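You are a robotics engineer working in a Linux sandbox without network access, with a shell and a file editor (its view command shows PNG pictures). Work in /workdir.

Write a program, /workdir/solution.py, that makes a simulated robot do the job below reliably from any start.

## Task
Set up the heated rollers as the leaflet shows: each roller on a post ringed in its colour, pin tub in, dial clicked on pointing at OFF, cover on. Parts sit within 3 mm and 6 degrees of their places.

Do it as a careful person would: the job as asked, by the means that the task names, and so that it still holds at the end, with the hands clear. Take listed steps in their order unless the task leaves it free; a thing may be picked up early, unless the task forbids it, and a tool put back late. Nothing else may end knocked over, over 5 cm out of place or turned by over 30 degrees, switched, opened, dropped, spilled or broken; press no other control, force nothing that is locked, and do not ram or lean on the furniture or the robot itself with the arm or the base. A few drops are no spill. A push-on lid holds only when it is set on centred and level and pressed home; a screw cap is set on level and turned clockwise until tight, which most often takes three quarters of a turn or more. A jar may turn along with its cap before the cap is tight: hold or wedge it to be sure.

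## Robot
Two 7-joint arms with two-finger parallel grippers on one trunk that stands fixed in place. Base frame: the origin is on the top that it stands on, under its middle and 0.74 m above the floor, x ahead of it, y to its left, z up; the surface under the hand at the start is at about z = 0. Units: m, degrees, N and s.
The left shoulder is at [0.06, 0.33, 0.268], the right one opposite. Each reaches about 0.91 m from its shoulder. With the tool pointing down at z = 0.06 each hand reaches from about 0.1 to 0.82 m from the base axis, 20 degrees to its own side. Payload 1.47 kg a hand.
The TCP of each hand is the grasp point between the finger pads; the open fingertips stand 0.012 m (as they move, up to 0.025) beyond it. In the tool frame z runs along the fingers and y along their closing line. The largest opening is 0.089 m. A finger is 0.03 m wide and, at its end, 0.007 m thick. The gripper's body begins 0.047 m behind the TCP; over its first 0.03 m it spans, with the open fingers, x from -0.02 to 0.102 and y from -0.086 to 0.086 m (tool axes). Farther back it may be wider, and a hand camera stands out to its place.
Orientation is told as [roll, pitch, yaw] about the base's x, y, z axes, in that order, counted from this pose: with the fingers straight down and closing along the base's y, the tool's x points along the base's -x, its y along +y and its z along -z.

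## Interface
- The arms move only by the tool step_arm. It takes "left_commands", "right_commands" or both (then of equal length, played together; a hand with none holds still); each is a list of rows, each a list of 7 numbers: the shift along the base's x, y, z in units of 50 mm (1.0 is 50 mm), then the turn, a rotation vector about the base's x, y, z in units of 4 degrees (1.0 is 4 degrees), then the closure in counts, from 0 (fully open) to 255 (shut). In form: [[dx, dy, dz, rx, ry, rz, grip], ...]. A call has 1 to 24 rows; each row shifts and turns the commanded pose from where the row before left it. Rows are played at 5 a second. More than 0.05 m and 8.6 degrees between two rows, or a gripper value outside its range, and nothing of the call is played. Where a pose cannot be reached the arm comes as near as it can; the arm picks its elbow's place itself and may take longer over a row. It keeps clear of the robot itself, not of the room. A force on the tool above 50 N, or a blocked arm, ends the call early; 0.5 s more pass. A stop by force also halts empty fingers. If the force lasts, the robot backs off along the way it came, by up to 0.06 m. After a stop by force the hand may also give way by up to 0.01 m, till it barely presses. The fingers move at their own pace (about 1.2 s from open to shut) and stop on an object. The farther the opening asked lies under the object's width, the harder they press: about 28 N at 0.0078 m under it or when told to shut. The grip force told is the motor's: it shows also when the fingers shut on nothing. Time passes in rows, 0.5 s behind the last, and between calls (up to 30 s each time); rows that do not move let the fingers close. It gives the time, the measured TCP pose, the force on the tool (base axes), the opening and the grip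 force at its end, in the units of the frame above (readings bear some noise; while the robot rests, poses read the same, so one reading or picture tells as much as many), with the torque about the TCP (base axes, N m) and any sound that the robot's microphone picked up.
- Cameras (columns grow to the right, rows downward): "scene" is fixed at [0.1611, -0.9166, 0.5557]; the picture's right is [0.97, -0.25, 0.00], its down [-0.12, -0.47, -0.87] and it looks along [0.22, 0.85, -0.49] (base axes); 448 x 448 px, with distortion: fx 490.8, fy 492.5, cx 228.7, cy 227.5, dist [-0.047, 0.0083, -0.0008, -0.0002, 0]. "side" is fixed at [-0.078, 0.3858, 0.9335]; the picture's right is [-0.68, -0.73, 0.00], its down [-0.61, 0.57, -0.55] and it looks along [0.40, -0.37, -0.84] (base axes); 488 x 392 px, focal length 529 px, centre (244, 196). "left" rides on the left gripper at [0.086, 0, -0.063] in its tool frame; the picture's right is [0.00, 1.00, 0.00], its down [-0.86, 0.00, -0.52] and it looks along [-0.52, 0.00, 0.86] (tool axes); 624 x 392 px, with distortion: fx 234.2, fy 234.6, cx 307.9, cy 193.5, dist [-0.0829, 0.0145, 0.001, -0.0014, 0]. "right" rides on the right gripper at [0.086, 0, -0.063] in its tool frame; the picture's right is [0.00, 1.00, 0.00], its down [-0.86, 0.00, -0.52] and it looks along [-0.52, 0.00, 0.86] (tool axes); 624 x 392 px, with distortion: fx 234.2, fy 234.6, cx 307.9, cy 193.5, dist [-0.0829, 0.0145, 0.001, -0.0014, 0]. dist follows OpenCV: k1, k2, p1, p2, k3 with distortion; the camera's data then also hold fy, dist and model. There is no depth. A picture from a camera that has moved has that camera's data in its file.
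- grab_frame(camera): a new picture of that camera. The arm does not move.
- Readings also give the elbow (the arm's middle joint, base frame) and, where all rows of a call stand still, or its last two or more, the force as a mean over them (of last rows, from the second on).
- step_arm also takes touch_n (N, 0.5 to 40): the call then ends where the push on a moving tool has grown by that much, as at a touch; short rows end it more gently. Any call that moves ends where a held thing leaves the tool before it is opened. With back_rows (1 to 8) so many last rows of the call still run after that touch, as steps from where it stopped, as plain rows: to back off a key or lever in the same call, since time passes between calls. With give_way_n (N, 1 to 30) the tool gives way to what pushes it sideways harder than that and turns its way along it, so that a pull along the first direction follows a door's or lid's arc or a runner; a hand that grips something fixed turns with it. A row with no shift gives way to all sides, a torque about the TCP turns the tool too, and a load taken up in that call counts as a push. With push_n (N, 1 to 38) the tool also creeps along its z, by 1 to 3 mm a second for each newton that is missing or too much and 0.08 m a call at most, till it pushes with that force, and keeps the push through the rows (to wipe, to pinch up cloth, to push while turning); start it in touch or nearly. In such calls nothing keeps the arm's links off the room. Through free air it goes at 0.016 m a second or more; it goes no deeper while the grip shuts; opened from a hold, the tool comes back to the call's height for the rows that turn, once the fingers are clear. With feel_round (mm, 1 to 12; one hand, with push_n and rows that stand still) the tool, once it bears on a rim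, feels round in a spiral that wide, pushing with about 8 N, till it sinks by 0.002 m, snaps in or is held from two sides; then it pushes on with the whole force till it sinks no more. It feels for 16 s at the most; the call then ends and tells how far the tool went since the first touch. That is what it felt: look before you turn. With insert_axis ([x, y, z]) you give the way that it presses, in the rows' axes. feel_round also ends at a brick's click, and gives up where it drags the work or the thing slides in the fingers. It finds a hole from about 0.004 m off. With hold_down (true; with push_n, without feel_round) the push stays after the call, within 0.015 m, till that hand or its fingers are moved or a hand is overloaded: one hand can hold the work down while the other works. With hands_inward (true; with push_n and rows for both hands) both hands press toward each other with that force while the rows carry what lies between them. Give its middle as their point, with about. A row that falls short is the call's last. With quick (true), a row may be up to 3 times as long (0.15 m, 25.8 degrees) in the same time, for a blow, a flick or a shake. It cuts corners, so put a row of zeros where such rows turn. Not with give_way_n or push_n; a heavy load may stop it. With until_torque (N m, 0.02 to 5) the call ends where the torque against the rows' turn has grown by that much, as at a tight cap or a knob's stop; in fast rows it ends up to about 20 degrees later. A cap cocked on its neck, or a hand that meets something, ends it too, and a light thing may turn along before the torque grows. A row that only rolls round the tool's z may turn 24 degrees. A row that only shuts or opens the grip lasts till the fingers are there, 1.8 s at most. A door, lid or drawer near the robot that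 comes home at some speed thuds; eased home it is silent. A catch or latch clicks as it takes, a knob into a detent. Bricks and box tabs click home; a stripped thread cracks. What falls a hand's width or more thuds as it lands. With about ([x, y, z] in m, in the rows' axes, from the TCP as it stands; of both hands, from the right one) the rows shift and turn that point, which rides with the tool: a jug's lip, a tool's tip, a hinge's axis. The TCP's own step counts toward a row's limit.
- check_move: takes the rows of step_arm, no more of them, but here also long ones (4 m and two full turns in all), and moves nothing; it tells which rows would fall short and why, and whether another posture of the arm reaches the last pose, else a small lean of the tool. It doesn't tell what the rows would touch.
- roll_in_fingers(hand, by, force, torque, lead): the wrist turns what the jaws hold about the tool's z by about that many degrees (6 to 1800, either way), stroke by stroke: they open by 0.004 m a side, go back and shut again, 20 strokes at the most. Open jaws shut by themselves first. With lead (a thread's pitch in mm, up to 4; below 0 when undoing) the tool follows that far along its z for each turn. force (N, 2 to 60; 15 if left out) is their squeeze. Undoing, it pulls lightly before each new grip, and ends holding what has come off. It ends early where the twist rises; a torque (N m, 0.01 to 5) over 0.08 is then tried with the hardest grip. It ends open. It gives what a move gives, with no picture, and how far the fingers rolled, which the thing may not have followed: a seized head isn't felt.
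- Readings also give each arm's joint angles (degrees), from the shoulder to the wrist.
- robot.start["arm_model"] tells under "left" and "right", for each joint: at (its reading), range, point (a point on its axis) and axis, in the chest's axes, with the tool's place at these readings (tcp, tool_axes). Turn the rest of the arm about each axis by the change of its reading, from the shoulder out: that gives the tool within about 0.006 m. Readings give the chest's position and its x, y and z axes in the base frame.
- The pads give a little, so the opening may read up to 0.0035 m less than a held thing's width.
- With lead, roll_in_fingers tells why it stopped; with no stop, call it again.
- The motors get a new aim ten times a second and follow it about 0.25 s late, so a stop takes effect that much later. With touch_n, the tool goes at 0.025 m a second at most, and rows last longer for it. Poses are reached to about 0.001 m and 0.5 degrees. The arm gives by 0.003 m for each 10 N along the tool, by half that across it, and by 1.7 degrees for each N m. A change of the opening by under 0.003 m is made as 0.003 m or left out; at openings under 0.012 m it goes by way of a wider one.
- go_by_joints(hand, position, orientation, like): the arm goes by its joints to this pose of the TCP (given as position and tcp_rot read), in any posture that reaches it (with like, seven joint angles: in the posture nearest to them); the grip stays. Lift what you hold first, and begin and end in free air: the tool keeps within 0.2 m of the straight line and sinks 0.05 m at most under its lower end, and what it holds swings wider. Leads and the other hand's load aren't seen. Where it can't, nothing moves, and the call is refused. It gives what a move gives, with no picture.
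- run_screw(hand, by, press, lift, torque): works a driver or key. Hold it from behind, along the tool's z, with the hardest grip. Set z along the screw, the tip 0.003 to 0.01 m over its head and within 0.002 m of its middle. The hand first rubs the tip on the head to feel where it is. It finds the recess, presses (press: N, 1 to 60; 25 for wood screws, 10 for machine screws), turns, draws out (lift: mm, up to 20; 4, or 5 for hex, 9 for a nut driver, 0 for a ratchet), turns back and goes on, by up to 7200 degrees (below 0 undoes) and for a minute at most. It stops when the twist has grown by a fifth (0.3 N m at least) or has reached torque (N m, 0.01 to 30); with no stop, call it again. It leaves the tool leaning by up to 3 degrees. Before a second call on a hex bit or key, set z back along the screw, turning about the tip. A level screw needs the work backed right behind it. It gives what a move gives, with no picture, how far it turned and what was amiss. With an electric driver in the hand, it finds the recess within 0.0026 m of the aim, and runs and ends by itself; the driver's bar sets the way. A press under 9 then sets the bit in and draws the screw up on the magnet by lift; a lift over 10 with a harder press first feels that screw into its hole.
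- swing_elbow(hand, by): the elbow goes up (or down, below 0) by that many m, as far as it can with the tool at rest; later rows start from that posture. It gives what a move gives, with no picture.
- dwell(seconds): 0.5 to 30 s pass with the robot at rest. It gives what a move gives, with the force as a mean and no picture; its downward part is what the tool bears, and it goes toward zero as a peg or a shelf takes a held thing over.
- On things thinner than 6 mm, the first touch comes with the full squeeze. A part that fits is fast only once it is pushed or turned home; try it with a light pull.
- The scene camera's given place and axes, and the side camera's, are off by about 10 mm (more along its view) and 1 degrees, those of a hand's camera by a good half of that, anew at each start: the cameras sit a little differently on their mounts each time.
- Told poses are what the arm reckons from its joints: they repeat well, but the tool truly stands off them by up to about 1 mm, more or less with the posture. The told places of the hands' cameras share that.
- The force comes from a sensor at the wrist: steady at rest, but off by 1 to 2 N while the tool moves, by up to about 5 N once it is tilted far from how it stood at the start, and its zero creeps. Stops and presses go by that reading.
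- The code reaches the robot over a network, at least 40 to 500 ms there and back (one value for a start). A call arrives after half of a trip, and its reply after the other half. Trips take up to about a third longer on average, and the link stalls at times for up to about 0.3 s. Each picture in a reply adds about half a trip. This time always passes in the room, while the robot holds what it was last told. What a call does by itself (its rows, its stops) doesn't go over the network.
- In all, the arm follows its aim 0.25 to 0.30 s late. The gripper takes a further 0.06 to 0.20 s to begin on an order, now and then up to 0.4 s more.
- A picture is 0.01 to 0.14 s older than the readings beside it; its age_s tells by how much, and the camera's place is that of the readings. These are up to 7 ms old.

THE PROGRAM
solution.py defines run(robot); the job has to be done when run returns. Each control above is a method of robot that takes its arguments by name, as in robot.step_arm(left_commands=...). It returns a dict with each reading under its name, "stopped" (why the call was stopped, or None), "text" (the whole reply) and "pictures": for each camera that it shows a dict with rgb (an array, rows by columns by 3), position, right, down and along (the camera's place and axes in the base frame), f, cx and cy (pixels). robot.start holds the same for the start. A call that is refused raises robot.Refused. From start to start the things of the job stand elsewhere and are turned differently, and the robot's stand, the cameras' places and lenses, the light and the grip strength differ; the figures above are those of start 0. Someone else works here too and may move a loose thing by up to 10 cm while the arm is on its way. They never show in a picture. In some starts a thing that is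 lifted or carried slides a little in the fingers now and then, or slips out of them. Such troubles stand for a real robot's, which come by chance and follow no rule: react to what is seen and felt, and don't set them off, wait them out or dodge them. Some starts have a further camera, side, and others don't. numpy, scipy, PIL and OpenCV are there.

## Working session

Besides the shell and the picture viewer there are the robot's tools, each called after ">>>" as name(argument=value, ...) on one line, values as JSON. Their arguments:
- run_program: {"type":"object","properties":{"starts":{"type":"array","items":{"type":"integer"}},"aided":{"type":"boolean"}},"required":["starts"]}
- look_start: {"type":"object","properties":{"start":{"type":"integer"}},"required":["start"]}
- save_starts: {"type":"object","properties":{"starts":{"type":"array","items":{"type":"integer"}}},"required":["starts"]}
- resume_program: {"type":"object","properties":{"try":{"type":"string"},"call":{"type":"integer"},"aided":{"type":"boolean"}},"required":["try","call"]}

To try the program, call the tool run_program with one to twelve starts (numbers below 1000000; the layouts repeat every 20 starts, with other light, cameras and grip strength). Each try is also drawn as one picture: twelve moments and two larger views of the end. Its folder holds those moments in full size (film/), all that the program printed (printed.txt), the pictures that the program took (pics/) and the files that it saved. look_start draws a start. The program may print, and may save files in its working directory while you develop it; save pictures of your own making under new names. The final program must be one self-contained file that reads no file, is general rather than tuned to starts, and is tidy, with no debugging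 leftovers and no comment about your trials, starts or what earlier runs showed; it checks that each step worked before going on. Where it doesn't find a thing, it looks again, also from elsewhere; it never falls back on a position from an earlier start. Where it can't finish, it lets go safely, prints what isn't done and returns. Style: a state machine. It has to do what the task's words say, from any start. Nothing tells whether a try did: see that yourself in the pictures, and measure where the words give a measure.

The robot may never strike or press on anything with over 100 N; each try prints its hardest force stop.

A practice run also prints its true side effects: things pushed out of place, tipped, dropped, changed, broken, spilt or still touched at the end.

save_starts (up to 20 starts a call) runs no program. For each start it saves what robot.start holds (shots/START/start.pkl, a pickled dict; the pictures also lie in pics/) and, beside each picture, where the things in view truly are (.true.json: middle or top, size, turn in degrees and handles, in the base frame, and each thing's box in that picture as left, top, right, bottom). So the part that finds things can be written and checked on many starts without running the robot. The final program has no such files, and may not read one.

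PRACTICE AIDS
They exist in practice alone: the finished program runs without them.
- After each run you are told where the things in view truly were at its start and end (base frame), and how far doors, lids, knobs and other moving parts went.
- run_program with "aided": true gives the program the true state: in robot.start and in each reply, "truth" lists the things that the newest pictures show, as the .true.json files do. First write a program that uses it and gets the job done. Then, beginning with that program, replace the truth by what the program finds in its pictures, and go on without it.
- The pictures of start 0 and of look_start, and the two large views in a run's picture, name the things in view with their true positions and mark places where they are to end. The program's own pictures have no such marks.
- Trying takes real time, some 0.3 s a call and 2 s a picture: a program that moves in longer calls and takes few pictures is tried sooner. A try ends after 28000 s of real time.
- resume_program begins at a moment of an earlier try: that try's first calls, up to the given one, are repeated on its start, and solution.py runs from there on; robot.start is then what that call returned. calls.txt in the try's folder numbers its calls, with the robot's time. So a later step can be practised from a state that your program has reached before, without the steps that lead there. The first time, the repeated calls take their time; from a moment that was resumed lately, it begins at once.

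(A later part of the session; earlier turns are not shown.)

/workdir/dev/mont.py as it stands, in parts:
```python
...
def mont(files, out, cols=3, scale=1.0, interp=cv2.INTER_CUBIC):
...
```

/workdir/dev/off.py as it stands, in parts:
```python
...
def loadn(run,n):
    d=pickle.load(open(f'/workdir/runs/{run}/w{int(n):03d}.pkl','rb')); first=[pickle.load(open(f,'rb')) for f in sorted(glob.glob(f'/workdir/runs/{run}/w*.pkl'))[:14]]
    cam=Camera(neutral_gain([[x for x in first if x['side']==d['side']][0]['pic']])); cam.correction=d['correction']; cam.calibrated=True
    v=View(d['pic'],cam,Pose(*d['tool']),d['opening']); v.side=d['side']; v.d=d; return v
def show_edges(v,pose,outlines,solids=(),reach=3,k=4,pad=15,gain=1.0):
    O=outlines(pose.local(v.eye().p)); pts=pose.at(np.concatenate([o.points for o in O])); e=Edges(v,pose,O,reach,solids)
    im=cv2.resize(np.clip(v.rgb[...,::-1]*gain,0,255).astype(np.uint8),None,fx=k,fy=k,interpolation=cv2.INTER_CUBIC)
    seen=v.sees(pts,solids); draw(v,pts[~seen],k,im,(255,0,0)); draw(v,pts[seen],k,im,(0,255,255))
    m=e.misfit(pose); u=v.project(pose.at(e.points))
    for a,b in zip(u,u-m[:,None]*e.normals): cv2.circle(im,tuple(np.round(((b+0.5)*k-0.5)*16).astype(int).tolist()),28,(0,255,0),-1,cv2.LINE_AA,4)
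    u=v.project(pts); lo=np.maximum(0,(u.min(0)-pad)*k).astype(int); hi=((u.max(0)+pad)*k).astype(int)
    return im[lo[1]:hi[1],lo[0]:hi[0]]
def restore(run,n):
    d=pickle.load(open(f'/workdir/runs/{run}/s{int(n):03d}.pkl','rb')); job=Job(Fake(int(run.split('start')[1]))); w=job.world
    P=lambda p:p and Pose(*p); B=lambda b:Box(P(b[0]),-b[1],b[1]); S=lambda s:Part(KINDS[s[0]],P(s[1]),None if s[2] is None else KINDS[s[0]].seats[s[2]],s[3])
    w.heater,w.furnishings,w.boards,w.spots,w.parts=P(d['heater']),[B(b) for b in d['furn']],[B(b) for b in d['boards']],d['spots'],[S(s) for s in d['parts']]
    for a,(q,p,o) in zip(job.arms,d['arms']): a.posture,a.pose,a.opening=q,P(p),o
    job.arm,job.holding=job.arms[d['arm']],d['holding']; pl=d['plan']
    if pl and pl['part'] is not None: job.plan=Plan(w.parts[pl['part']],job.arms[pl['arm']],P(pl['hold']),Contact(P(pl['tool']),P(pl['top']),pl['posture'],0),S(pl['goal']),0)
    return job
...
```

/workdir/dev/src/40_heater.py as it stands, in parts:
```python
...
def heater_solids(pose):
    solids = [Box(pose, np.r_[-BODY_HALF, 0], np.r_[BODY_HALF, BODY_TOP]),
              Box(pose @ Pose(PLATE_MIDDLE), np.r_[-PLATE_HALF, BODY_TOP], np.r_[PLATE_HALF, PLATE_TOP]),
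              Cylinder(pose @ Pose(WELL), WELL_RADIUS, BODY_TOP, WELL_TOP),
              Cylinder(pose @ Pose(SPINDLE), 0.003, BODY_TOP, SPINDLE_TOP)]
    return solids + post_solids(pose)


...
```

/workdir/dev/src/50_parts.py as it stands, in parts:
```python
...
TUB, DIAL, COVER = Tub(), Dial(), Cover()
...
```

```bash
cd /workdir/runs; ls -d 01*; for r in 012_start17 012_start13 012_start0; do echo == $r; awk '/PLAN dial/{p=1} p{print} /STATE release/{if(p){c++; if(c==1){n=NR}}} n&&NR>n+8{exit}' $r/log.txt | grep -v "go_b\|LOOK" | cut -c1-420 | head -60; done
```

```text
010_start13
010_start16
010_start17
011_start17
012_start0
012_start13
012_start17
013_start13
014_start17
== 012_start17
[163] PLAN dial [ 0.2473 -0.3798  0.0079] tilt 0 right phi 15 cost 3.2 seat
[163] STATE approach s012
[170]   step r 1  [0.3299, -0.5497, 0.3598] [0.1, -0.1, 134.9] F [0.9, 0.4, 0.0] w 0.0439   
[175]   step r 4  [0.2509, -0.3788, 0.0898] [0.1, 15.1, 4.0] F [0.7, 0.4, -0.1] w 0.0439   
[176] refit sup 0.82 [34] [-0.5562 -1.3597  0.1097] [ 0.0023 -0.0003 -0.    ] ev 1.3
[176] mark [-0.     0.    -0.415]
[176] STATE grasp s013
[177]   step r 1  [0.2507, -0.3815, 0.0898] [0.1, 15.0, 4.0] F [0.3, 0.3, -0.2] w 0.0439   
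[180]   step r 13 {'touch_n': 4} [0.2512, -0.3814, 0.0389] [0.0, 15.0, 4.0] F [0.5, 0.4, -0.1] w 0.0439   
[182]   step r 1  [0.2512, -0.3813, 0.0389] [0.0, 15.0, 4.0] F [0.2, 0.4, 0.2] w 0.0333   
[183]   step r 5  [0.2507, -0.3809, 0.0885] [0.1, 15.0, 4.0] F [0.6, -0.2, -0.5] w 0.0333   
[185]   step r 4  [0.2506, -0.3809, 0.1871] [0.0, 15.0, 4.0] F [0.9, 0.2, 0.1] w 0.0333   
[185] STATE carry s014
[188] STATE align s015
[189]   step r 2  [0.2198, -0.0951, 0.1588] [0.0, 15.0, 114.4] F [0.4, 0.1, -0.2] w 0.0333   
[190] hold firm * [20] [21] [-1.3  0.2 -0.4] [-0.  -0.2 -0. ]
[190] hold slid  [20] [21] [-1.5  0.2 -0.3] [-0.  -0.3 -0. ]
[190] mark [-0.0037  0.0054 -1.7417]
[190] heater sup 0.92 [146] [-1.2444 -1.3572 -0.1494] [-0.008   0.0111  0.039 ]
[192]   step r 5  [0.2189, -0.0974, 0.0911] [-0.1, 14.9, 115.7] F [0.6, 0.1, 0.0] w 0.0333   
[193] hold firm * [20] [21] [-0.2  0.1 -0.1] [-0.  -0.1 -0. ]
[193] hold slid  [20] [21] [-0.2  0.1  0. ] [-0.  -0.4 -0. ]
[193] mark [-0.0005  0.0013 -0.213 ]
[193] heater sup 0.98 [93] [-0.1946  0.552  -0.2586] [-0.0074  0.0165  0.1031]
[194]   step r 1  [0.2197, -0.0968, 0.088] [-0.2, 15.4, 116.2] F [0.5, 0.2, 0.0] w 0.0333   
[194] STATE insert s016
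[197]   step r 10 {'touch_n': 12} [0.2196, -0.0966, 0.0747] [-0.2, 15.4, 116.2] F [0.4, 0.0, 1.4] w 0.0326   
[198]   step r 2 {'touch_n': 8} [0.2199, -0.0965, 0.0742] [0.3, 15.0, 116.3] F [0.2, 0.0, 1.3] w 0.0326  stopped in row 2 (right hand): the force on the tool changed by as much as was asked; the commanded pose now lies on the row's line, as far along as the tool got {'stopped in row 2 (right hand)': "the force on the tool changed by as much as was asked; the commanded pose now lies on the row's line, as far along as 
[198] height 0.0011152290505824919
[202]   step r 14 {'touch_n': 25} [0.2194, -0.0959, 0.0703] [0.2, 15.4, 116.7] F [1.2, 3.1, -5.3] w 0.0326  stopped in row 13 (right hand): the force on the tool changed by as much as was asked; the commanded pose now lies on the row's line, as far along as the tool got {'heard': 'snap', 'stopped in row 13 (right hand)': "the force on the tool changed by as much as was asked; the commanded pose now lies on the row's 
[202] height -0.002784770949417509 clock: 202.3
left_position: [0.33, 0.5498, 0.3597]
left_tcp_rot: [0.1, -0.1, -0.2]
left_contact_force: [-0.3, -0.3, 0.2]
left_wrist_torque: [0.05, -0.04, 0.0]
left_gripper_width: 0.0575
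left_grasp_force: 0.0
left_joint angles: [-39.0, -24.9, -0.1, 119.4, 0.0, 85.4, 140.7]
left_elbow: [0.0009, 0.282, 0.5559]
right_position: [0.2194, -0.0959, 0.0703]
right_tcp_rot: [0.2, 15.4, 116.7]
right_contact_force: [1.2, 3.1, -5.3]
right_wrist_torque: [0.01, 0.15, 0.04]
right_gripper_width: 0.0326
right_grasp_force: 28.3
right_joint angles: [61.2, -11.5, 1.9, 157.8, -17.0, 44.5, 139.7]
right_elbow: [0.055, -0.335, 0.5659]
right joints allow a turn about the tool's z of: [40.0, -350.0]
chest position: [-0.0001, -0.0, 0.268]
chest axes: [[1.0, 0.0, 0.0], [0.0, 1.0, 0.0], [0.0, 0.0, 1.0]]
heard: snap
stopped in row 13 (right hand): the force on the tool changed by as much as was asked; the commanded pose now lies on the row's line, as far along as the tool got
[202] STATE release s017
[204]   step r 1  [0.2195, -0.0958, 0.0702] [0.3, 15.4, 116.8] F [0.5, 0.3, 0.2] w 0.0435   
[206]   step r 5  [0.2193, -0.0967, 0.1224] [-0.3, 15.3, 116.2] F [0.7, 0.1, -0.6] w 0.0439   
[207]   step r 2  [0.2195, -0.0969, 0.1809] [-0.3, 15.2, 116.2] F [0.3, 0.0, 0.1] w 0.0439   
[208] seated? dial sup 1.00 [34] True [ 0.2363 -0.1231 -0.7967] [-0.0037  0.1305 -1.1163]
[208] STATE choose s018
[208] PLAN pink roller [0.2576 0.451  0.008 ] tilt 0 left phi 15 cost 1.5 seat
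[208] STATE approach s019
== 012_start13
[444] PLAN dial [ 0.2707 -0.4568  0.008 ] tilt 0 right phi 0 cost 3.4 seat
[444] STATE approach s027
[450]   step r 1  [0.3303, -0.5497, 0.3599] [0.0, -0.1, 90.1] F [0.2, 0.0, 0.1] w 0.044   
[455]   step r 4  [0.2717, -0.4573, 0.0866] [-0.1, 0.1, -7.5] F [-0.2, 0.3, 0.0] w 0.044   
[456] refit sup 0.88 [34] [-0.6195 -0.3485  0.0281] [ 0.0017 -0.0005  0.0001] ev 1.3
[456] mark [-0.      0.     -0.3464]
[456] STATE grasp s028
[457]   step r 1  [0.2696, -0.4578, 0.086] [0.2, -0.4, -7.6] F [-0.3, 0.1, 0.3] w 0.044   
[461]   step r 13 {'touch_n': 4} [0.2697, -0.4566, 0.0348] [0.0, 0.1, -7.5] F [-0.2, 0.6, -0.2] w 0.044   
[462]   step r 1  [0.2697, -0.4566, 0.0349] [-0.1, 0.1, -7.5] F [-0.3, 0.7, -0.1] w 0.0333   
[464]   step r 5  [0.2697, -0.4565, 0.0855] [-0.1, 0.1, -7.5] F [-0.2, 0.3, 0.0] w 0.0333   
[465]   step r 4  [0.2696, -0.4557, 0.1824] [0.0, 0.1, -7.5] F [-0.4, 0.5, -0.5] w 0.0333   
[465] STATE carry s029
[472] STATE align s030
[474]   step r 2  [0.4065, -0.1099, 0.1566] [0.1, 0.0, 3.7] F [0.4, 0.0, 0.0] w 0.0333   
[474] hold firm  [12] [19] [-0.5 -0.1 -0.4] [ 0.  -0.2  0. ]
[474] hold slid * [15] [19] [ 0.1 -0.2 -1.2] [ 0.  -0.6  0. ]
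[474] mark [ 0.0053  0.001  -0.5122]
[474] heater sup 0.98 [119] [ 0.5251 -1.4269 -0.0243] [-0.005  -0.0127 -0.0575]
[476]   step r 5  [0.4069, -0.1106, 0.0872] [-0.2, 0.5, 3.7] F [0.1, 0.2, -0.4] w 0.0333   
[477] hold firm * [13] [18] [-0.2 -0.1 -0.1] [ 0. -0. -0.]
[477] hold slid  [13] [18] [-0.5 -0.1  0.3] [ 0.  -1.6  0. ]
[477] mark [ 0.0006 -0.0009 -0.2333]
[477] heater sup 0.93 [89] [0.1242 0.0417 0.0578] [-0.0081 -0.0134 -0.0492]
[479]   step r 1  [0.4076, -0.1118, 0.0838] [-0.2, 0.5, 4.2] F [0.2, 0.6, 0.2] w 0.0333   
[479] STATE insert s031
[481]   step r 10 {'touch_n': 12} [0.4067, -0.111, 0.0779] [0.3, 0.6, 4.2] F [0.2, 0.6, 0.0] w 0.0333  stopped in row 9 (right hand): the force on the tool changed by as much as was asked; the commanded pose now lies on the row's line, as far along as the tool got {'stopped in row 9 (right hand)': "the force on the tool changed by as much as was asked; the commanded pose now lies on the row's line, as far along as th
[481] height 0.008892943881162227
[487]   step r 22 {'touch_n': 25} [0.4062, -0.1107, 0.0693] [0.1, 0.4, 4.3] F [-0.1, 1.0, 0.3] w 0.0333  stopped in row 19 (right hand): the force on the tool changed by as much as was asked; the commanded pose now lies on the row's line, as far along as the tool got {'heard': 'snap', 'stopped in row 19 (right hand)': "the force on the tool changed by as much as was asked; the commanded pose now lies on the row's lin
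[487] height 0.00029294388116223036 clock: 486.8
left_position: [0.3303, 0.5501, 0.3602]
left_tcp_rot: [0.0, -0.1, 135.0]
left_contact_force: [0.3, 0.0, 0.1]
left_wrist_torque: [0.02, 0.04, -0.02]
left_gripper_width: 0.0577
left_grasp_force: 0.1
left_joint angles: [-36.7, -24.8, -1.9, 119.2, -0.9, 85.6, -83.3]
left_elbow: [-0.001, 0.286, 0.5559]
right_position: [0.4062, -0.1107, 0.0693]
right_tcp_rot: [0.1, 0.4, 4.3]
right_contact_force: [-0.1, 1.0, 0.3]
right_wrist_torque: [-0.17, -0.06, 0.03]
right_gripper_width: 0.0333
right_grasp_force: 27.7
right_joint angles: [31.2, 5.0, 1.0, 140.6, 0.3, 34.7, -152.3]
right_elbow: [0.1259, -0.289, 0.555]
right joints allow a turn about the tool's z of: [330.0, -20.0]
chest position: [0.0001, -0.0, 0.268]
chest axes: [[1.0, 0.0, 0.0], [0.0, 1.0, 0.0], [0.0, 0.0, 1.0]]
heard: snap
stopped in row 19 (right hand): the force on the tool changed by as much as was asked; the commanded pose now lies on the row's line, as far along as the tool got
[487] STATE release s032
[488]   step r 1  [0.4066, -0.1119, 0.0694] [0.0, 0.9, 4.3] F [-0.1, 0.2, 0.3] w 0.044   
[490]   step r 5  [0.4062, -0.1113, 0.1195] [0.0, 0.9, 4.3] F [0.2, 0.6, -0.2] w 0.044   
[491]   step r 2  [0.4062, -0.1118, 0.1786] [0.0, 0.8, 4.3] F [0.0, 0.0, 0.3] w 0.044   
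[492] seated? dial sup 1.00 [34] True [-0.2886 -0.2257 -0.1065] [-0.0059  0.098   1.406 ]
[492] STATE choose s033
[492] PLAN pink roller [0.2374 0.3648 0.008 ] tilt 0 left phi 30 cost 2.5 seat
[492] STATE approach s034
== 012_start0
[171] PLAN dial [ 0.2714 -0.435   0.0079] tilt 0 right phi 0 cost 5.0 seat
[171] STATE approach s012
[175]   step r 1  [0.26, -0.0959, 0.2433] [-7.3, 19.2, 139.6] F [0.5, -0.2, 0.2] w 0.0435   
[179]   step r 4  [0.272, -0.4355, 0.0853] [0.2, 0.0, 1.8] F [0.1, 0.0, 0.2] w 0.0435   
[180] refit sup 0.94 [34] [-0.6784 -0.8831  0.0846] [ 0.0005 -0.0021  0.0001] ev 1.3
[180] mark [ 0.     -0.      0.4861]
[180] STATE grasp s013
[181]   step r 1  [0.2707, -0.4359, 0.0858] [-0.3, 0.1, 1.8] F [0.2, 0.1, 0.0] w 0.0435   
[184]   step r 13 {'touch_n': 4} [0.2707, -0.4359, 0.0369] [0.2, 0.0, 1.8] F [0.1, 0.2, 0.1] w 0.0435   
[186]   step r 1  [0.2706, -0.4358, 0.0369] [0.2, 0.0, 1.8] F [0.1, 0.2, 0.3] w 0.0339   
[188]   step r 5  [0.2704, -0.4358, 0.087] [0.2, 0.0, 1.8] F [0.3, 0.3, -0.4] w 0.0339   
[189]   step r 4  [0.2699, -0.4352, 0.1825] [0.2, 0.0, 1.8] F [0.1, -0.1, -0.1] w 0.0339   
[189] STATE carry s014
[194] STATE align s015
[195]   step r 2  [0.1464, -0.1085, 0.156] [0.0, 0.0, -54.7] F [0.2, 0.1, -0.1] w 0.0339   
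[196] hold firm * [19] [21] [1.1 0.1 0.3] [-0. -0. -0.]
[196] hold slid  [19] [21] [1.7 0.1 0. ] [-0.  -0.5 -0. ]
[196] mark [-0.0003  0.0002  0.421 ]
[196] heater sup 0.81 [299] [0.2962 0.6058 0.6503] [ 0.0424 -0.0601  0.0007]
[198]   step r 5  [0.1463, -0.109, 0.0887] [0.1, 0.1, -55.1] F [0.4, 0.0, 0.1] w 0.0339   
[199] hold firm * [19] [21] [ 0.3  0.1 -0.1] [-0.  -0.1  0. ]
[199] hold slid  [19] [21] [ 0.9  0.1 -0.6] [-0.  -0.2  0. ]
[199] mark [-0.0002 -0.0001  0.1024]
[199] heater sup 0.80 [148] [-0.2914 -0.0111  0.1407] [ 0.0035 -0.0089  0.0148]
[200]   step r 1  [0.1464, -0.109, 0.0857] [0.1, 0.1, -55.1] F [0.3, 0.2, -0.1] w 0.0339   
[200] STATE insert s016
[202]   step r 10 {'touch_n': 12} [0.1465, -0.1085, 0.0802] [0.1, 0.1, -55.1] F [-0.5, 0.1, 0.7] w 0.0339  stopped in row 8 (right hand): the force on the tool changed by as much as was asked; the commanded pose now lies on the row's line, as far along as the tool got {'stopped in row 8 (right hand)': "the force on the tool changed by as much as was asked; the commanded pose now lies on the row's line, as far along a
[202] height 0.009164016639578693
[208]   step r 22 {'touch_n': 25} [0.1458, -0.1083, 0.0673] [0.1, 0.1, -55.1] F [-0.7, -0.7, 2.9] w 0.0339  stopped in row 22 (right hand): the force on the tool changed by as much as was asked; the commanded pose now lies on the row's line, as far along as the tool got {'stopped in row 22 (right hand)': "the force on the tool changed by as much as was asked; the commanded pose now lies on the row's line, as far alon
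[208] height -0.003735983360421302 clock: 208.4
left_position: [0.3296, 0.5502, 0.3602]
left_tcp_rot: [-0.1, 0.1, 134.8]
left_contact_force: [0.5, 0.1, -0.1]
left_wrist_torque: [-0.01, 0.06, 0.0]
left_gripper_width: 0.089
left_grasp_force: 0.1
left_joint angles: [-37.0, -24.9, -1.7, 119.3, -0.6, 85.5, -83.7]
left_elbow: [-0.0019, 0.2859, 0.5561]
right_position: [0.1458, -0.1083, 0.0673]
right_tcp_rot: [0.1, 0.1, -55.1]
right_contact_force: [-0.7, -0.7, 2.9]
right_wrist_torque: [-0.05, 0.04, 0.0]
right_gripper_width: 0.0339
right_grasp_force: 28.5
right_joint angles: [111.5, -42.7, -54.9, 171.2, -48.2, 48.0, -23.0]
right_elbow: [0.1649, -0.4791, 0.5039]
right joints allow a turn about the tool's z of: [250.0, -170.0]
chest position: [-0.0001, 0.0, 0.268]
chest axes: [[1.0, 0.0, 0.0], [0.0, 1.0, 0.0], [0.0, 0.0, 1.0]]
stopped in row 22 (right hand): the force on the tool changed by as much as was asked; the commanded pose now lies on the row's line, as far along as the tool got
[208] STATE release s017
[210]   step r 1  [0.1467, -0.1092, 0.0672] [0.1, 0.1, -55.1] F [0.2, 0.4, 0.0] w 0.0442   
[211]   step r 5  [0.1464, -0.1093, 0.1173] [0.2, 0.2, -55.1] F [0.3, 0.4, 0.1] w 0.0442   
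[213]   step r 3  [0.1464, -0.1095, 0.1775] [0.2, 0.2, -55.1] F [0.3, 0.3, -0.2] w 0.0442   
[214] seated? dial sup 0.97 [34] True [ 0.1048 -0.2618  0.2432] [0.0469 0.1475 2.1701]
[214] STATE choose s018
[214] PLAN pink roller [0.2906 0.3611 0.008 ] tilt 0 left phi 15 cost 1.7 seat
[214] STATE approach s019
```

```bash
cd /workdir/runs; for r in 012_start17 012_start13 012_start0; do echo == $r; grep -B3 "seated? pin" $r/log.txt | grep "LOOK\|seated? pin" | cut -c1-200 | head -24; done; cat /workdir/dev/sh.py /workdir/dev/mont.py; grep "LOOK.*\(release\|view_heater\|look_from\)\|STATE \(inspect\|survey\)" 012_start0/log.txt | awk '{printf "%s %s %s; ", $2,$3,$5}'
```

```text
== 012_start17
[74] LOOK 17 left look
[77] LOOK 18 left look
[77] seated? pink roller sup 0.14 [46 17 29 48 46  6  5  6  0 48 28 24 24 48 45 46 47 47] False [-1.092  -1.251  -1.6691] [-1.5771  0.3051 -9.4812]
[77] seated? pink roller sup 0.18 [46 45 45 36 46 24 21 44 36 36 45 45 46 36 44 44 45 46] False [-1.2775 -1.8843 -5.1247] [-1.6569 -0.2311 28.2981]
[77] seated? pink roller sup 0.15 [36 46 45 47 52 45 44 46 45 46 45 47 36 47 43 41 45 45] False [-2.7708 -0.4798 -4.041 ] [  -1.1141    3.3624 -130.8048]
[141] LOOK 22 left look
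[141] seated? pin tub sup 0.23 [61] True [-0.1209  0.2721  0.1455] [  0.06     0.2692 -18.668 ]
[163] LOOK 27 left look
[163] seated? pink roller sup 0.32 [54 25 42 38 54] False [-0.5593 -3.3391 -2.5752] [  -0.2357    1.0142 -140.9708]
[163] seated? pink roller sup 0.24 [52 39 47 49 50] False [-1.5774  2.9309 -2.6633] [ -0.5605   0.6513 -85.7079]
[163] seated? pink roller sup 0.25 [53 52 46 36 54] False [-0.8652  2.5666 -2.2061] [  -0.9228    2.6158 -128.4076]
[163] seated? pin tub sup 0.61 [63 44 62 62 23] True [ 0.1981 -0.2195 -0.3865] [   1.4178   -0.1254 -179.3947]
[246] LOOK 36 left look
[246] seated? pink roller sup 0.72 [60] True [-0.5814  3.0457  0.3776] [  -0.2356    3.2758 -159.6938]
[281] LOOK 40 left look
[281] seated? pink roller sup 0.72 [60] True [2.3568 1.6844 0.6815] [ -1.3213  -2.5007 136.6308]
[318] LOOK 44 left look
[318] seated? pink roller sup 0.68 [60] True [-0.2924  3.3969  0.8632] [  -0.121     3.6443 -163.3243]
[624] LOOK 81 left look
[624] seated? pink roller sup 0.77 [60 56 40 36 60] True [-2.1148  2.5435  0.394 ] [  -1.1191    3.176  -128.5468]
[624] seated? pink roller sup 0.71 [60 35 60 60 60] True [-2.8928 -1.3076  0.3066] [ -2.3374   1.9321 -66.5345]
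[624] seated? pink roller sup 0.78 [60 60 19 60 60] True [-1.4766 -3.0614  0.9403] [ -3.0185   0.6445 -11.4986]
[624] seated? pin tub sup 0.59 [63 41 62 62 40] True [-0.384  -0.8121 -0.4742] [ -0.6174   0.5303 111.2449]
[686] LOOK 90 right look
== 012_start13
[82] LOOK 17 left look
[85] LOOK 18 left look
[85] seated? pink roller sup 0.29 [60 59 60 51 53 16  0 26 39 58 60 60 25 48 22  0  3 55] False [ 3.2247 -1.4243 -2.5549] [ -0.5086  -3.063  -25.3362]
[85] seated? pink roller sup 0.18 [48 47 36 48 46 28 16 46 46 47 36 47 46 46 35  8 24 46] False [ 2.0623 -0.3107 -2.9428] [ 0.2191 -2.5023  3.4779]
[85] seated? pink roller sup 0.16 [48 45 47 51 45 44 44 45 45 48 48 45 46 51 45 45 45 45] False [ 2.3325 -2.2266 -5.3716] [ -1.0905  -1.4757 -79.5616]
[374] LOOK 32 left look
[378] LOOK 33 left look
[378] seated? pink roller sup 0.25 [60 60 60 43 58  0  9 55 53 52 13 17  0] False [ 2.9124  0.4853 -2.7034] [ 0.3201 -2.8094  6.7123]
[378] seated? pink roller sup 0.22 [60 60 36 60 60  0 12 56 60 50 39 60  0] False [ 2.8813 -1.2025 -1.9469] [ -0.9634  -1.9613 -58.6768]
[378] seated? pink roller sup 0.15 [51 37 49 49 38  7  9 46 47 46 28 46  0] False [ 0.7851 -2.6362 -2.7944] [  -2.0615   -1.7076 -107.0486]
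[444] LOOK 37 left look
[444] seated? pin tub sup 0.68 [62] True [-0.1508  0.1604 -0.394 ] [-0.2372 -0.1819 62.9088]
[543] LOOK 46 left look
[543] seated? pink roller sup 0.85 [60] True [-2.3557  1.373   1.6066] [  3.2899  -0.5231 152.3125]
[578] LOOK 50 left look
[578] seated? pink roller sup 0.70 [60] True [-3.2297 -0.4839  0.8663] [  -4.0811   -0.3677 -179.4567]
[612] LOOK 54 left look
[612] seated? pink roller sup 0.80 [60] True [-3.3518 -0.5936  0.2445] [  -3.7556   -0.63   -171.919 ]
[757] LOOK 75 right look
[762] LOOK 76 right look
[762] seated? pink roller sup 0.76 [60 60 60 37 60 19  0 60 60 27 46 49 60] True [ 3.3267 -0.5355 -0.5292] [ -0.1265  -3.4102 -13.3573]
[762] seated? pink roller sup 0.69 [60 40 56 49 60  0 56 49 60 60  0 43 60] True [-3.0133 -0.4395 -0.885 ] [  3.7324  -0.0568 168.1375]
[762] seated? pink roller sup 0.71 [60 60 43 60 60  0 38 60 60 60 51 49 60] True [ 2.8943 -1.4701 -0.5467] [ -0.2809  -2.8068 -21.135 ]
[762] seated? pin tub sup 0.54 [62 24 18 61 62 63 64  0 62 63 26  0 62] True [-0.9186  0.3339 -0.6721] [  -0.7405    0.9441 -118.1846]
== 012_start0
[78] LOOK 17 left look
[81] LOOK 18 left look
[81] seated? pink roller sup 0.15 [48 47 47 48 47 17 45 47 47 47 47 47 48 47 10 11 45 12] False [-2.0364 -0.3554 -1.7692] [ -1.031    2.8841 -32.7678]
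[81] seated? pink roller sup 0.17 [48 48 47 48 36 47 47 47 48 47 47 48 54 48  7 11 15 12] False [-2.071  -0.0431 -1.6431] [  0.3178   2.4035 -87.1958]
[81] seated? pink roller sup 0.18 [47 48 46 46 48 45 44 47 46 45 46 48 48 47  0  0  0 11] False [-0.9035  2.1101 -4.9328] [   1.0828    3.5325 -106.1651]
[148] LOOK 22 right look
[148] seated? pin tub sup 0.41 [61] False [-0.5813  0.9361 -0.3555] [ -0.2937   0.4539 169.8667]
[171] LOOK 27 right look
[171] seated? pink roller sup 0.30 [58 59 11 60 58] False [-3.3405 -0.3912 -1.8749] [ -1.1414   2.6909 -25.1367]
[171] seated? pink roller sup 0.17 [48 47 47 48 49] False [-1.9927  1.1272 -1.2927] [ -0.0049   2.4569 -70.7017]
[171] seated? pink roller sup 0.24 [47 48 37 48 55] False [ 3.2977  0.4348 -1.9605] [   0.8868    0.6804 -174.1771]
[171] seated? pin tub sup 0.53 [41 61 63 63 62] True [-1.1719 -0.6045  0.1256] [ -0.1486   2.6514 113.9137]
[258] LOOK 36 left look
[258] seated? pink roller sup 0.82 [60] True [-0.2617  3.1166  0.1799] [   1.2726    2.7462 -123.7137]
[295] LOOK 40 left look
[295] seated? pink roller sup 0.67 [60] True [2.2778 2.9555 0.8173] [   2.6749    2.8759 -161.4136]
[330] LOOK 44 left look
[330] seated? pink roller sup 0.78 [60] True [0.6852 3.1845 0.7173] [   1.4273    3.0893 -128.1823]
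[507] LOOK 66 left look
[507] seated? pink roller sup 0.79 [59 41 18 60 60] True [-3.5359  0.6896  0.2459] [ -1.1743   2.7966 -38.5702]
[507] seated? pink roller sup 0.79 [59 51 38 36 60] True [-2.7023  1.76    0.6494] [ -0.2764   2.7612 -74.5328]
[507] seated? pink roller sup 0.70 [59 44 60 60 30] True [0.0591 3.7547 0.4317] [   1.0017    2.8404 -125.6073]
[507] seated? pin tub sup 0.54 [64 62 60 63 62] True [-0.4992 -1.4882 -0.2015] [ -0.8693   2.9682 135.7844]
[667] LOOK 87 left look
from off import *
run=sys.argv[1]; ims=[]
for n in sys.argv[2:]:
    d=pickle.load(open(f'/workdir/runs/{run}/w{int(n):03d}.pkl','rb')); im=d['pic']['rgb'][...,::-1].copy(); cv2.putText(im,n,(5,20),0,0.6,(0,255,0),2); ims.append(im)
while len(ims)%2: ims.append(ims[0]*0)
cv2.imwrite('/workdir/view/a.png',np.vstack([np.hstack(ims[i:i+2]) for i in range(0,len(ims),2)]))
import sys, cv2, numpy as np
def mont(files, out, cols=3, scale=1.0, interp=cv2.INTER_CUBIC):
    ims=[cv2.imread(f) if isinstance(f,str) else f for f in files]
    ims=[cv2.resize(i,None,fx=scale,fy=scale,interpolation=interp if scale>=1 else cv2.INTER_AREA) for i in ims if i is not None]
    h=max(i.shape[0] for i in ims); w=max(i.shape[1] for i in ims)
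    rows=(len(ims)+cols-1)//cols
    M=np.zeros((rows*h,cols*w,3),np.uint8)
    for k,i in enumerate(ims):
        r,c=divmod(k,cols); M[r*h:r*h+i.shape[0],c*w:c*w+i.shape[1]]=i
    cv2.imwrite(out,M)
if __name__=='__main__':
    mont(sys.argv[4:],sys.argv[1],int(sys.argv[2]),float(sys.argv[3]))
STATE survey ; STATE inspect ; STATE inspect ; STATE inspect ; STATE survey ; STATE inspect ; STATE survey ; STATE survey ; STATE survey ; STATE survey ; STATE survey ; STATE survey ; STATE survey ; STATE inspect ; 
```

```bash
cd /workdir/dev; cat > t20.py <<'E'
from off import *
ims=[]
for run,s,ns in (('012_start17',11,(22,23,24,25,26,27)),('012_start0',11,(22,23,24,25,26,27)),('012_start0',0,(83,84,85,86,87,70))):
    if not s: s=int(sorted(glob.glob(f'/workdir/runs/{run}/s*.pkl'))[-1][-7:-4])
    job=restore(run,s); pose=job.world.heater@TUB.seats[0]
    for n in ns:
        v=loadn(run,n); im=show_edges(v,pose,TUB.outlines,heater_solids(job.world.heater)[:3],k=5,pad=10)
        ims.append(cv2.resize(im,(260,260)) if im.size else np.zeros((260,260,3),np.uint8))
mont(ims,'/workdir/view/a.png',6)
E
OMP_NUM_THREADS=1 python t20.py
```

```text
(no output)
```

View /workdir/view/a.png

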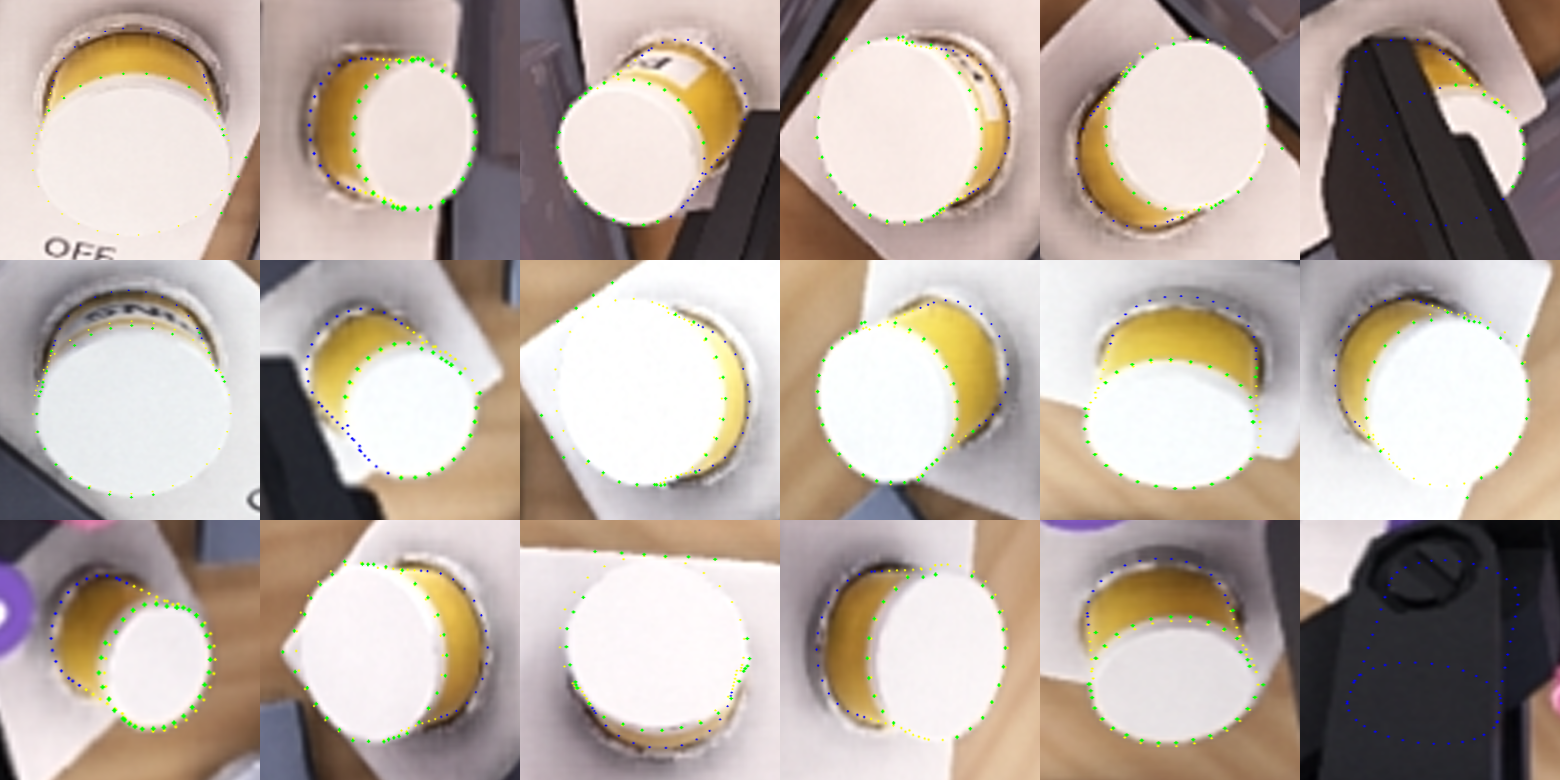

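```bash
cd /workdir/runs; for r in 012_start17 012_start13 012_start0; do echo == $r; grep "seated? pin tub\|TROUBLE" $r/log.txt | cut -c1-200 | head -34; done; grep "LOOK" 012_start0/log.txt | awk '{printf "%s:%s ", $3,substr($5,1,6)}' | cut -c1-1500
```

```text
== 012_start17
[141] seated? pin tub sup 0.23 [61] True [-0.1209  0.2721  0.1455] [  0.06     0.2692 -18.668 ]
[163] seated? pin tub sup 0.61 [63 44 62 62 23] True [ 0.1981 -0.2195 -0.3865] [   1.4178   -0.1254 -179.3947]
[624] seated? pin tub sup 0.59 [63 41 62 62 40] True [-0.384  -0.8121 -0.4742] [ -0.6174   0.5303 111.2449]
[686] seated? pin tub sup 0.46 [62 62 13 63 61] True [-0.4499 -0.7766 -0.2869] [ -0.6776   0.3602 139.5029]
== 012_start13
[186] TROUBLE there is no way to carry the pin tub
[237] TROUBLE there is no way to carry the pin tub
[286] TROUBLE there is no way to carry the pin tub
[444] seated? pin tub sup 0.68 [62] True [-0.1508  0.1604 -0.394 ] [-0.2372 -0.1819 62.9088]
[706] TROUBLE the left arm was stopped on its way (stopped (left hand): the held thing left the tool; the commanded pose is now the measured one)
[762] seated? pin tub sup 0.54 [62 24 18 61 62 63 64  0 62 63 26  0 62] True [-0.9186  0.3339 -0.6721] [  -0.7405    0.9441 -118.1846]
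[842] seated? pin tub sup 0.58 [62 34 34 60 63] True [ 0.0897  0.4666 -0.2858] [ -0.4143  -0.6182 106.0713]
[911] seated? pin tub sup 0.52 [62 27 36 60 63] True [-0.033  -0.0257 -0.874 ] [-0.4201 -0.1747 35.5019]
[1047] seated? pin tub sup 0.57 [57 30 39 60 63] True [ 0.3374  0.2061 -0.4036] [-0.7359 -0.6322 75.0129]
[1119] seated? pin tub sup 0.55 [57 30 39 61 63] True [-0.0012 -0.0751 -0.3819] [-0.7054 -0.3722 49.3688]
[1206] seated? pin tub sup 0.51 [30 63 62 62 63] True [ 0.0982  0.3081 -0.921 ] [ -0.1901   0.1519 -83.6935]
== 012_start0
[148] seated? pin tub sup 0.41 [61] False [-0.5813  0.9361 -0.3555] [ -0.2937   0.4539 169.8667]
[171] seated? pin tub sup 0.53 [41 61 63 63 62] True [-1.1719 -0.6045  0.1256] [ -0.1486   2.6514 113.9137]
[507] seated? pin tub sup 0.54 [64 62 60 63 62] True [-0.4992 -1.4882 -0.2015] [ -0.8693   2.9682 135.7844]
[667] seated? pin tub sup 0.55 [64 62 60 63 62] True [-0.5192 -1.3048  0.0228] [ -0.7564   2.4259 136.0397]
[667] TROUBLE something does not sit right on the heater
[726] seated? pin tub sup 0.50 [64 62 60 63 62  0  0  0  0 64 31 63 62] True [-0.7733 -1.2652  0.4454] [ -0.5652   2.2842 128.902 ]
[791] seated? pin tub sup 0.40 [63 62 63  5 62] False [ 0.3066 -0.0967  0.8233] [   1.3292   -0.8864 -153.8498]
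[791] TROUBLE something does not sit right on the heater
[848] TROUBLE no pin tub is to be seen
[920] TROUBLE no pin tub is to be seen
[988] TROUBLE no pin tub is to be seen
[1059] TROUBLE no pin tub is to be seen
[1132] TROUBLE no pin tub is to be seen
[1198] TROUBLE no pin tub is to be seen
[1314] seated? pin tub sup 0.39 [62] True [-0.7376  0.1882 -0.9695] [ 0.5012  0.6379 31.8575]
[1337] seated? pin tub sup 0.47 [51 63 63 62 61] True [ 0.813  -0.3786 -0.5151] [   0.7672   -0.2401 -106.6874]
1:look 2:look 3:look 4:look 5:look 6:look 7:look 8:look 9:look 10:look 11:look 12:look 13:look 14:look 15:look 16:look 17:look 18:look 19:look 20:look 21:look 22:look 23:look 24:look 25:look 26:look 27:look 28:look 29:look 30:look 31:look 32:look 33:look 34:look 35:look 36:look 37:look 38:look 39:look 40:look 41:look 42:look 43:look 44:look 45:look 46:look 47:look 48:look 49:look 50:look 51:look 52:look 53:look 54:look 55:look 56:look 57:look 58:look 59:look 60:look 61:look 62:look 63:look 64:look 65:look 66:look 67:look 68:look 69:look 70:look 71:look 72:look 73:look 74:look 75:look 76:look 77:look 78:look 79:look 80:look 81:look 82:look 83:look 84:look 85:look 86:look 87:look 88:look 89:look 90:look 91:look 92:look 93:look 94:look 95:look 96:look 97:look 98:look 99:look 100:look 101:look 102:look 103:look 104:look 105:look 106:look 107:look 108:look 109:look 110:look 111:look 112:look 113:look 114:look 115:look 116:look 117:look 118:look 119:look 120:look 121:look 122:look 123:look 124:look 125:look 126:look 127:look 128:look 129:look 130:look 131:look 132:look 133:look 134:look 135:look 136:look 137:look 138:look 139:look 140:look 141:look 142:look 143:look 144:look 145:look 146:look 147:look 148:look 149:look 150:look 151:look 152:look 153:look 154:look 155:look 156:look 157:look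 158:look 159:look 160:look 161:look 162:look 163:look 164:look 165:look 166:look 167:look 168:look 169:look 170:look 171:look 172:look 173:look 174:look 175:look 176:look 177:look 178:look 179:lo
```

```bash
cd /workdir/runs; grep "^\[667\]\|^\[726\]\|^\[791\]" 012_start0/log.txt | cut -c1-200; grep "seated? \(dial\|cover\)" 012_start1[37]/log.txt | cut -c1-220; grep -n "TROUBLE\|PLAN" 012_start13/log.txt | cut -c1-170
```

```text
[667] LOOK 87 left look
[667] heater [ 0.2746 -0.0756 -0.0005] [-0.8085 -0.5885] 0.95 [-0.0033  0.0008 -0.0107 -0.002   0.0042 -0.0044]
[667] seated? pink roller sup 0.77 [60 39  0 60 60] True [-3.644   0.4019  0.3778] [ -1.4364   2.8999 -33.0995]
[667] seated? pink roller sup 0.77 [58 43 26 36 60] True [-1.9407  3.0169  1.0464] [   0.4555    3.4866 -101.1804]
[667] seated? pink roller sup 0.72 [59 44 60 60 29] True [-0.404   3.5844  0.688 ] [   0.5602    2.7616 -113.4399]
[667] seated? purple roller sup 0.76 [60 14 48 60 60] True [-3.2345 -1.3357  0.5263] [ -1.399    1.6952 -13.0404]
[667] seated? purple roller sup 0.66 [49 60 60 60 60] True [-1.3212  2.5003  1.1629] [   0.5159    3.4297 -103.7025]
[667] seated? purple roller sup 0.63 [60 22 55 60 60] True [-2.4889 -1.9144  0.8237] [-1.4962  1.6538 -7.5171]
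[667] seated? purple roller sup 0.75 [30 60 60 53 60] True [2.5536 1.9605 0.744 ] [   3.0036    3.1651 -174.3349]
[667] seated? teal roller sup 0.67 [55 60 51 60 60] True [ 1.3298 -2.7182  0.2162] [-3.1877  0.2654 83.3892]
[667] seated? teal roller sup 0.75 [ 9 36 60 21 44] True [ 3.7646 -0.4975 -0.0686] [ -3.7437  -1.5798 139.6332]
[667] seated? teal roller sup 0.74 [60 60  6 25 60] True [-0.1887 -3.4319 -1.1226] [-2.5967  0.9531 51.2031]
[667] seated? teal roller sup 0.76 [60 51 11 60 60] True [-2.0941 -3.4502 -0.0858] [-2.4099  1.9225 16.488 ]
[667] seated? pin tub sup 0.55 [64 62 60 63 62] True [-0.5192 -1.3048  0.0228] [ -0.7564   2.4259 136.0397]
[667] seated? dial sup 1.00 [ 0 34 34 34 12] True [ 0.8518 -0.1194  1.5535] [0.1484 0.2346 1.5047]
[667] TROUBLE something does not sit right on the heater
[667] STATE recover s100
[726] LOOK 100 right look
[726] seated? pink roller sup 0.73 [60 39  0 60 60  0  3 45 44  0 27 46 60] True [-1.3708 -2.298  -0.299 ] [-2.4562  1.8058 20.8258]
[726] seated? pink roller sup 0.67 [60 44 25 36 60  0  0 18 24  1 60 49 60] True [-0.5627 -1.4369 -0.0886] [-1.1571  0.3477 37.027 ]
[726] seated? pink roller sup 0.68 [60 45 60 60 28  0  0  2  4 49 59 60 60] True [-1.3518  2.1981 -0.0654] [ -0.1479   2.3513 -85.3494]
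[726] seated? purple roller sup 0.63 [60 17 48 60 60  0 21 56 60  0  1 47 60] True [-1.9284  0.377  -0.5742] [ -0.6049   1.5949 -57.4908]
[726] seated? purple roller sup 0.56 [53 60 60 60 60  0  0 22 37 16 10 52 60] True [-0.0249  0.0252  0.1387] [  -0.009     0.9946 -127.8714]
[726] seated? purple roller sup 0.62 [60 21 56 60 60  0  3 47 60  0 15 49 60] True [-0.7353 -2.4565 -0.2845] [-1.7376  0.8127 34.5113]
[726] seated? purple roller sup 0.66 [32 60 60 53 60  0  0 14 12 12 54 60 60] True [-0.952  -1.6203 -0.1724] [-1.3795  0.8595 16.8509]
[726] seated? teal roller sup 0.64 [57 60 51 60 60  0 16 60 56  0  9 53 54] True [-0.8718  0.8435 -0.298 ] [ -0.2561   1.1607 -88.7896]
[726] seated? teal roller sup 0.70 [11 36 60 18 42  0  0 30 25  0 13 60 60] True [-0.6507 -1.3097 -0.7449] [-1.1192  0.5429 20.2968]
[726] seated? teal roller sup 0.67 [60 60  0 25 60  0 16 60 60  0  6 53 52] True [-0.736  -1.9694 -0.8981] [-1.5015  0.8003 25.6954]
[726] seated? teal roller sup 0.69 [60 52 10 60 60  0 24 60 60  0  0 54 58] True [ 0.0547 -1.0417 -0.7369] [-0.7166  0.0604 33.2773]
[726] seated? pin tub sup 0.50 [64 62 60 63 62  0  0  0  0 64 31 63 62] True [-0.7733 -1.2652  0.4454] [ -0.5652   2.2842 128.902 ]
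[726] seated? dial sup 0.98 [ 0 34 34 34 11  0  0  0  0 28  0 34 34] True [ 0.0043 -0.4511 -0.2338] [0.1794 0.1671 0.1014]
[726] FOUND [('cove', [0.399, -0.401, 0.008], 0, True)]
[726] STATE choose s102
[726] PLAN cover [ 0.3993 -0.4008  0.008 ] tilt 0 right phi 0 cost 0.2 seat
[726] STATE approach s103
[791] LOOK 109 right look
[791] heater [ 0.275  -0.0767 -0.0001] [-0.8101 -0.5863] 0.5260521042084169 [-0.0037 -0.009   0.0058  0.0048 -0.0036 -0.0018]
[791] seated? pin tub sup 0.40 [63 62 63  5 62] False [ 0.3066 -0.0967  0.8233] [   1.3292   -0.8864 -153.8498]
[791] seated? dial sup 0.98 [ 0 34 34 10 34] True [ 0.2721 -0.1787  1.2551] [-0.1705 -0.0665  0.6164]
[791] seated? cover sup 0.84 [60 42 60 60 53] True [ 0.0261  1.4239 -0.2882] [-0.1234  0.4042 -0.1863]
[791] TROUBLE something does not sit right on the heater
[791] STATE recover s111
012_start13/log.txt:[492] seated? dial sup 1.00 [34] True [-0.2886 -0.2257 -0.1065] [-0.0059  0.098   1.406 ]
012_start13/log.txt:[762] seated? dial sup 0.99 [20 23 34 34 34 34 19  0 11 34 14 34 34] True [ 0.3855 -0.3767 -1.4807] [ 0.2038 -0.0105  0.966 ]
012_start13/log.txt:[842] seated? dial sup 0.99 [21 13 34 34 34] True [-0.079   0.173  -0.2358] [-0.1256  0.2419  0.1527]
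012_start13/log.txt:[911] seated? dial sup 0.99 [34 34 34 34 34] True [ 0.0981 -0.0504 -1.3951] [0.0366 0.0939 1.2075]
012_start13/log.txt:[1047] seated? dial sup 0.99 [28  3 34 34 34] True [-0.0903  0.1128 -0.3341] [-0.1069  0.2173  0.7513]
012_start13/log.txt:[1119] seated? dial sup 0.98 [28  2 34 34 34] True [-0.1245  0.0283 -0.6091] [0.0274 0.2704 1.1691]
012_start13/log.txt:[1184] seated? cover sup 0.90 [60] True [ 0.6971 -0.6956 -1.3699] [ 0.3396 -0.4016 -0.1997]
012_start13/log.txt:[1206] seated? dial sup 0.99 [34  0 34 34 34] True [ 0.0226 -0.1153 -0.5546] [-0.0955  0.1297  0.3182]
012_start13/log.txt:[1206] seated? cover sup 0.90 [ 0 60 54 40 55] True [ 0.6447 -0.777  -0.9811] [ 0.2452  0.2132 -0.3762]
012_start17/log.txt:[208] seated? dial sup 1.00 [34] True [ 0.2363 -0.1231 -0.7967] [-0.0037  0.1305 -1.1163]
012_start17/log.txt:[624] seated? dial sup 1.00 [ 5 34 34 34 34] True [ 0.1909  0.0324 -0.2784] [ 0.1208  0.3141 -0.6551]
012_start17/log.txt:[662] seated? cover sup 0.92 [60] True [-0.3434 -0.6266 -0.5632] [-0.1174 -0.1911 -0.1504]
012_start17/log.txt:[686] seated? dial sup 0.99 [19 34 34 19 34] True [ 0.1198  0.2503 -0.2416] [-0.134   0.3523 -0.8149]
012_start17/log.txt:[686] seated? cover sup 0.86 [50 54 60 59 22] True [-1.1785 -0.4441  0.2663] [0.2656 0.3399 0.1405]
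58:[85] PLAN pin tub [ 0.2347 -0.3639  0.0079] tilt 0 right phi 0 cost 2.3 seat
245:[186] TROUBLE there is no way to carry the pin tub
425:[237] TROUBLE there is no way to carry the pin tub
605:[286] TROUBLE there is no way to carry the pin tub
691:[378] PLAN pin tub [ 0.4496 -0.2106 -0.    ] tilt 0 left phi 0 cost 0.3 seat
729:[444] PLAN dial [ 0.2707 -0.4568  0.008 ] tilt 0 right phi 0 cost 3.4 seat
794:[492] PLAN pink roller [0.2374 0.3648 0.008 ] tilt 0 left phi 30 cost 2.5 seat
835:[543] PLAN pink roller [0.3392 0.2176 0.0078] tilt 0 left phi 0 cost 0.5 seat
872:[578] PLAN pink roller [0.3912 0.3623 0.0079] tilt 0 left phi 0 cost 0.5 seat
909:[612] PLAN purple roller [0.2572 0.2838 0.0079] tilt 0 left phi 15 cost 1.6 seat
947:[650] PLAN purple roller [ 0.1503  0.1421 -0.0001] tilt 0 left phi 15 cost 1.5 seat
984:[686] PLAN purple roller [0.4061 0.2814 0.0079] tilt 0 left phi 0 cost 0.5 seat
998:[706] TROUBLE the left arm was stopped on its way (stopped (left hand): the held thing left the tool; the commanded pose is now the measured one)
1046:[762] PLAN purple roller [0.4493 0.161  0.0079] tilt 0 left phi 0 cost 0.6 seat
1115:[850] PLAN purple roller [0.5201 0.1472 0.016 ] tilt 90 left phi -45 cost 3.9 seat
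1178:[911] PLAN teal roller [0.3137 0.3691 0.0079] tilt 0 left phi 30 cost 2.3 seat
1216:[954] PLAN teal roller [0.3156 0.2881 0.0079] tilt 0 left phi 0 cost 1.2 seat
1253:[990] PLAN teal roller [0.3736 0.169  0.0079] tilt 0 left phi 0 cost 0.5 seat
1320:[1057] PLAN teal roller [0.461  0.2245 0.0125] tilt 90 left phi 60 cost 5.6 seat
1384:[1119] PLAN cover [ 0.3974 -0.402   0.008 ] tilt 0 right phi 0 cost 0.2 seat
```

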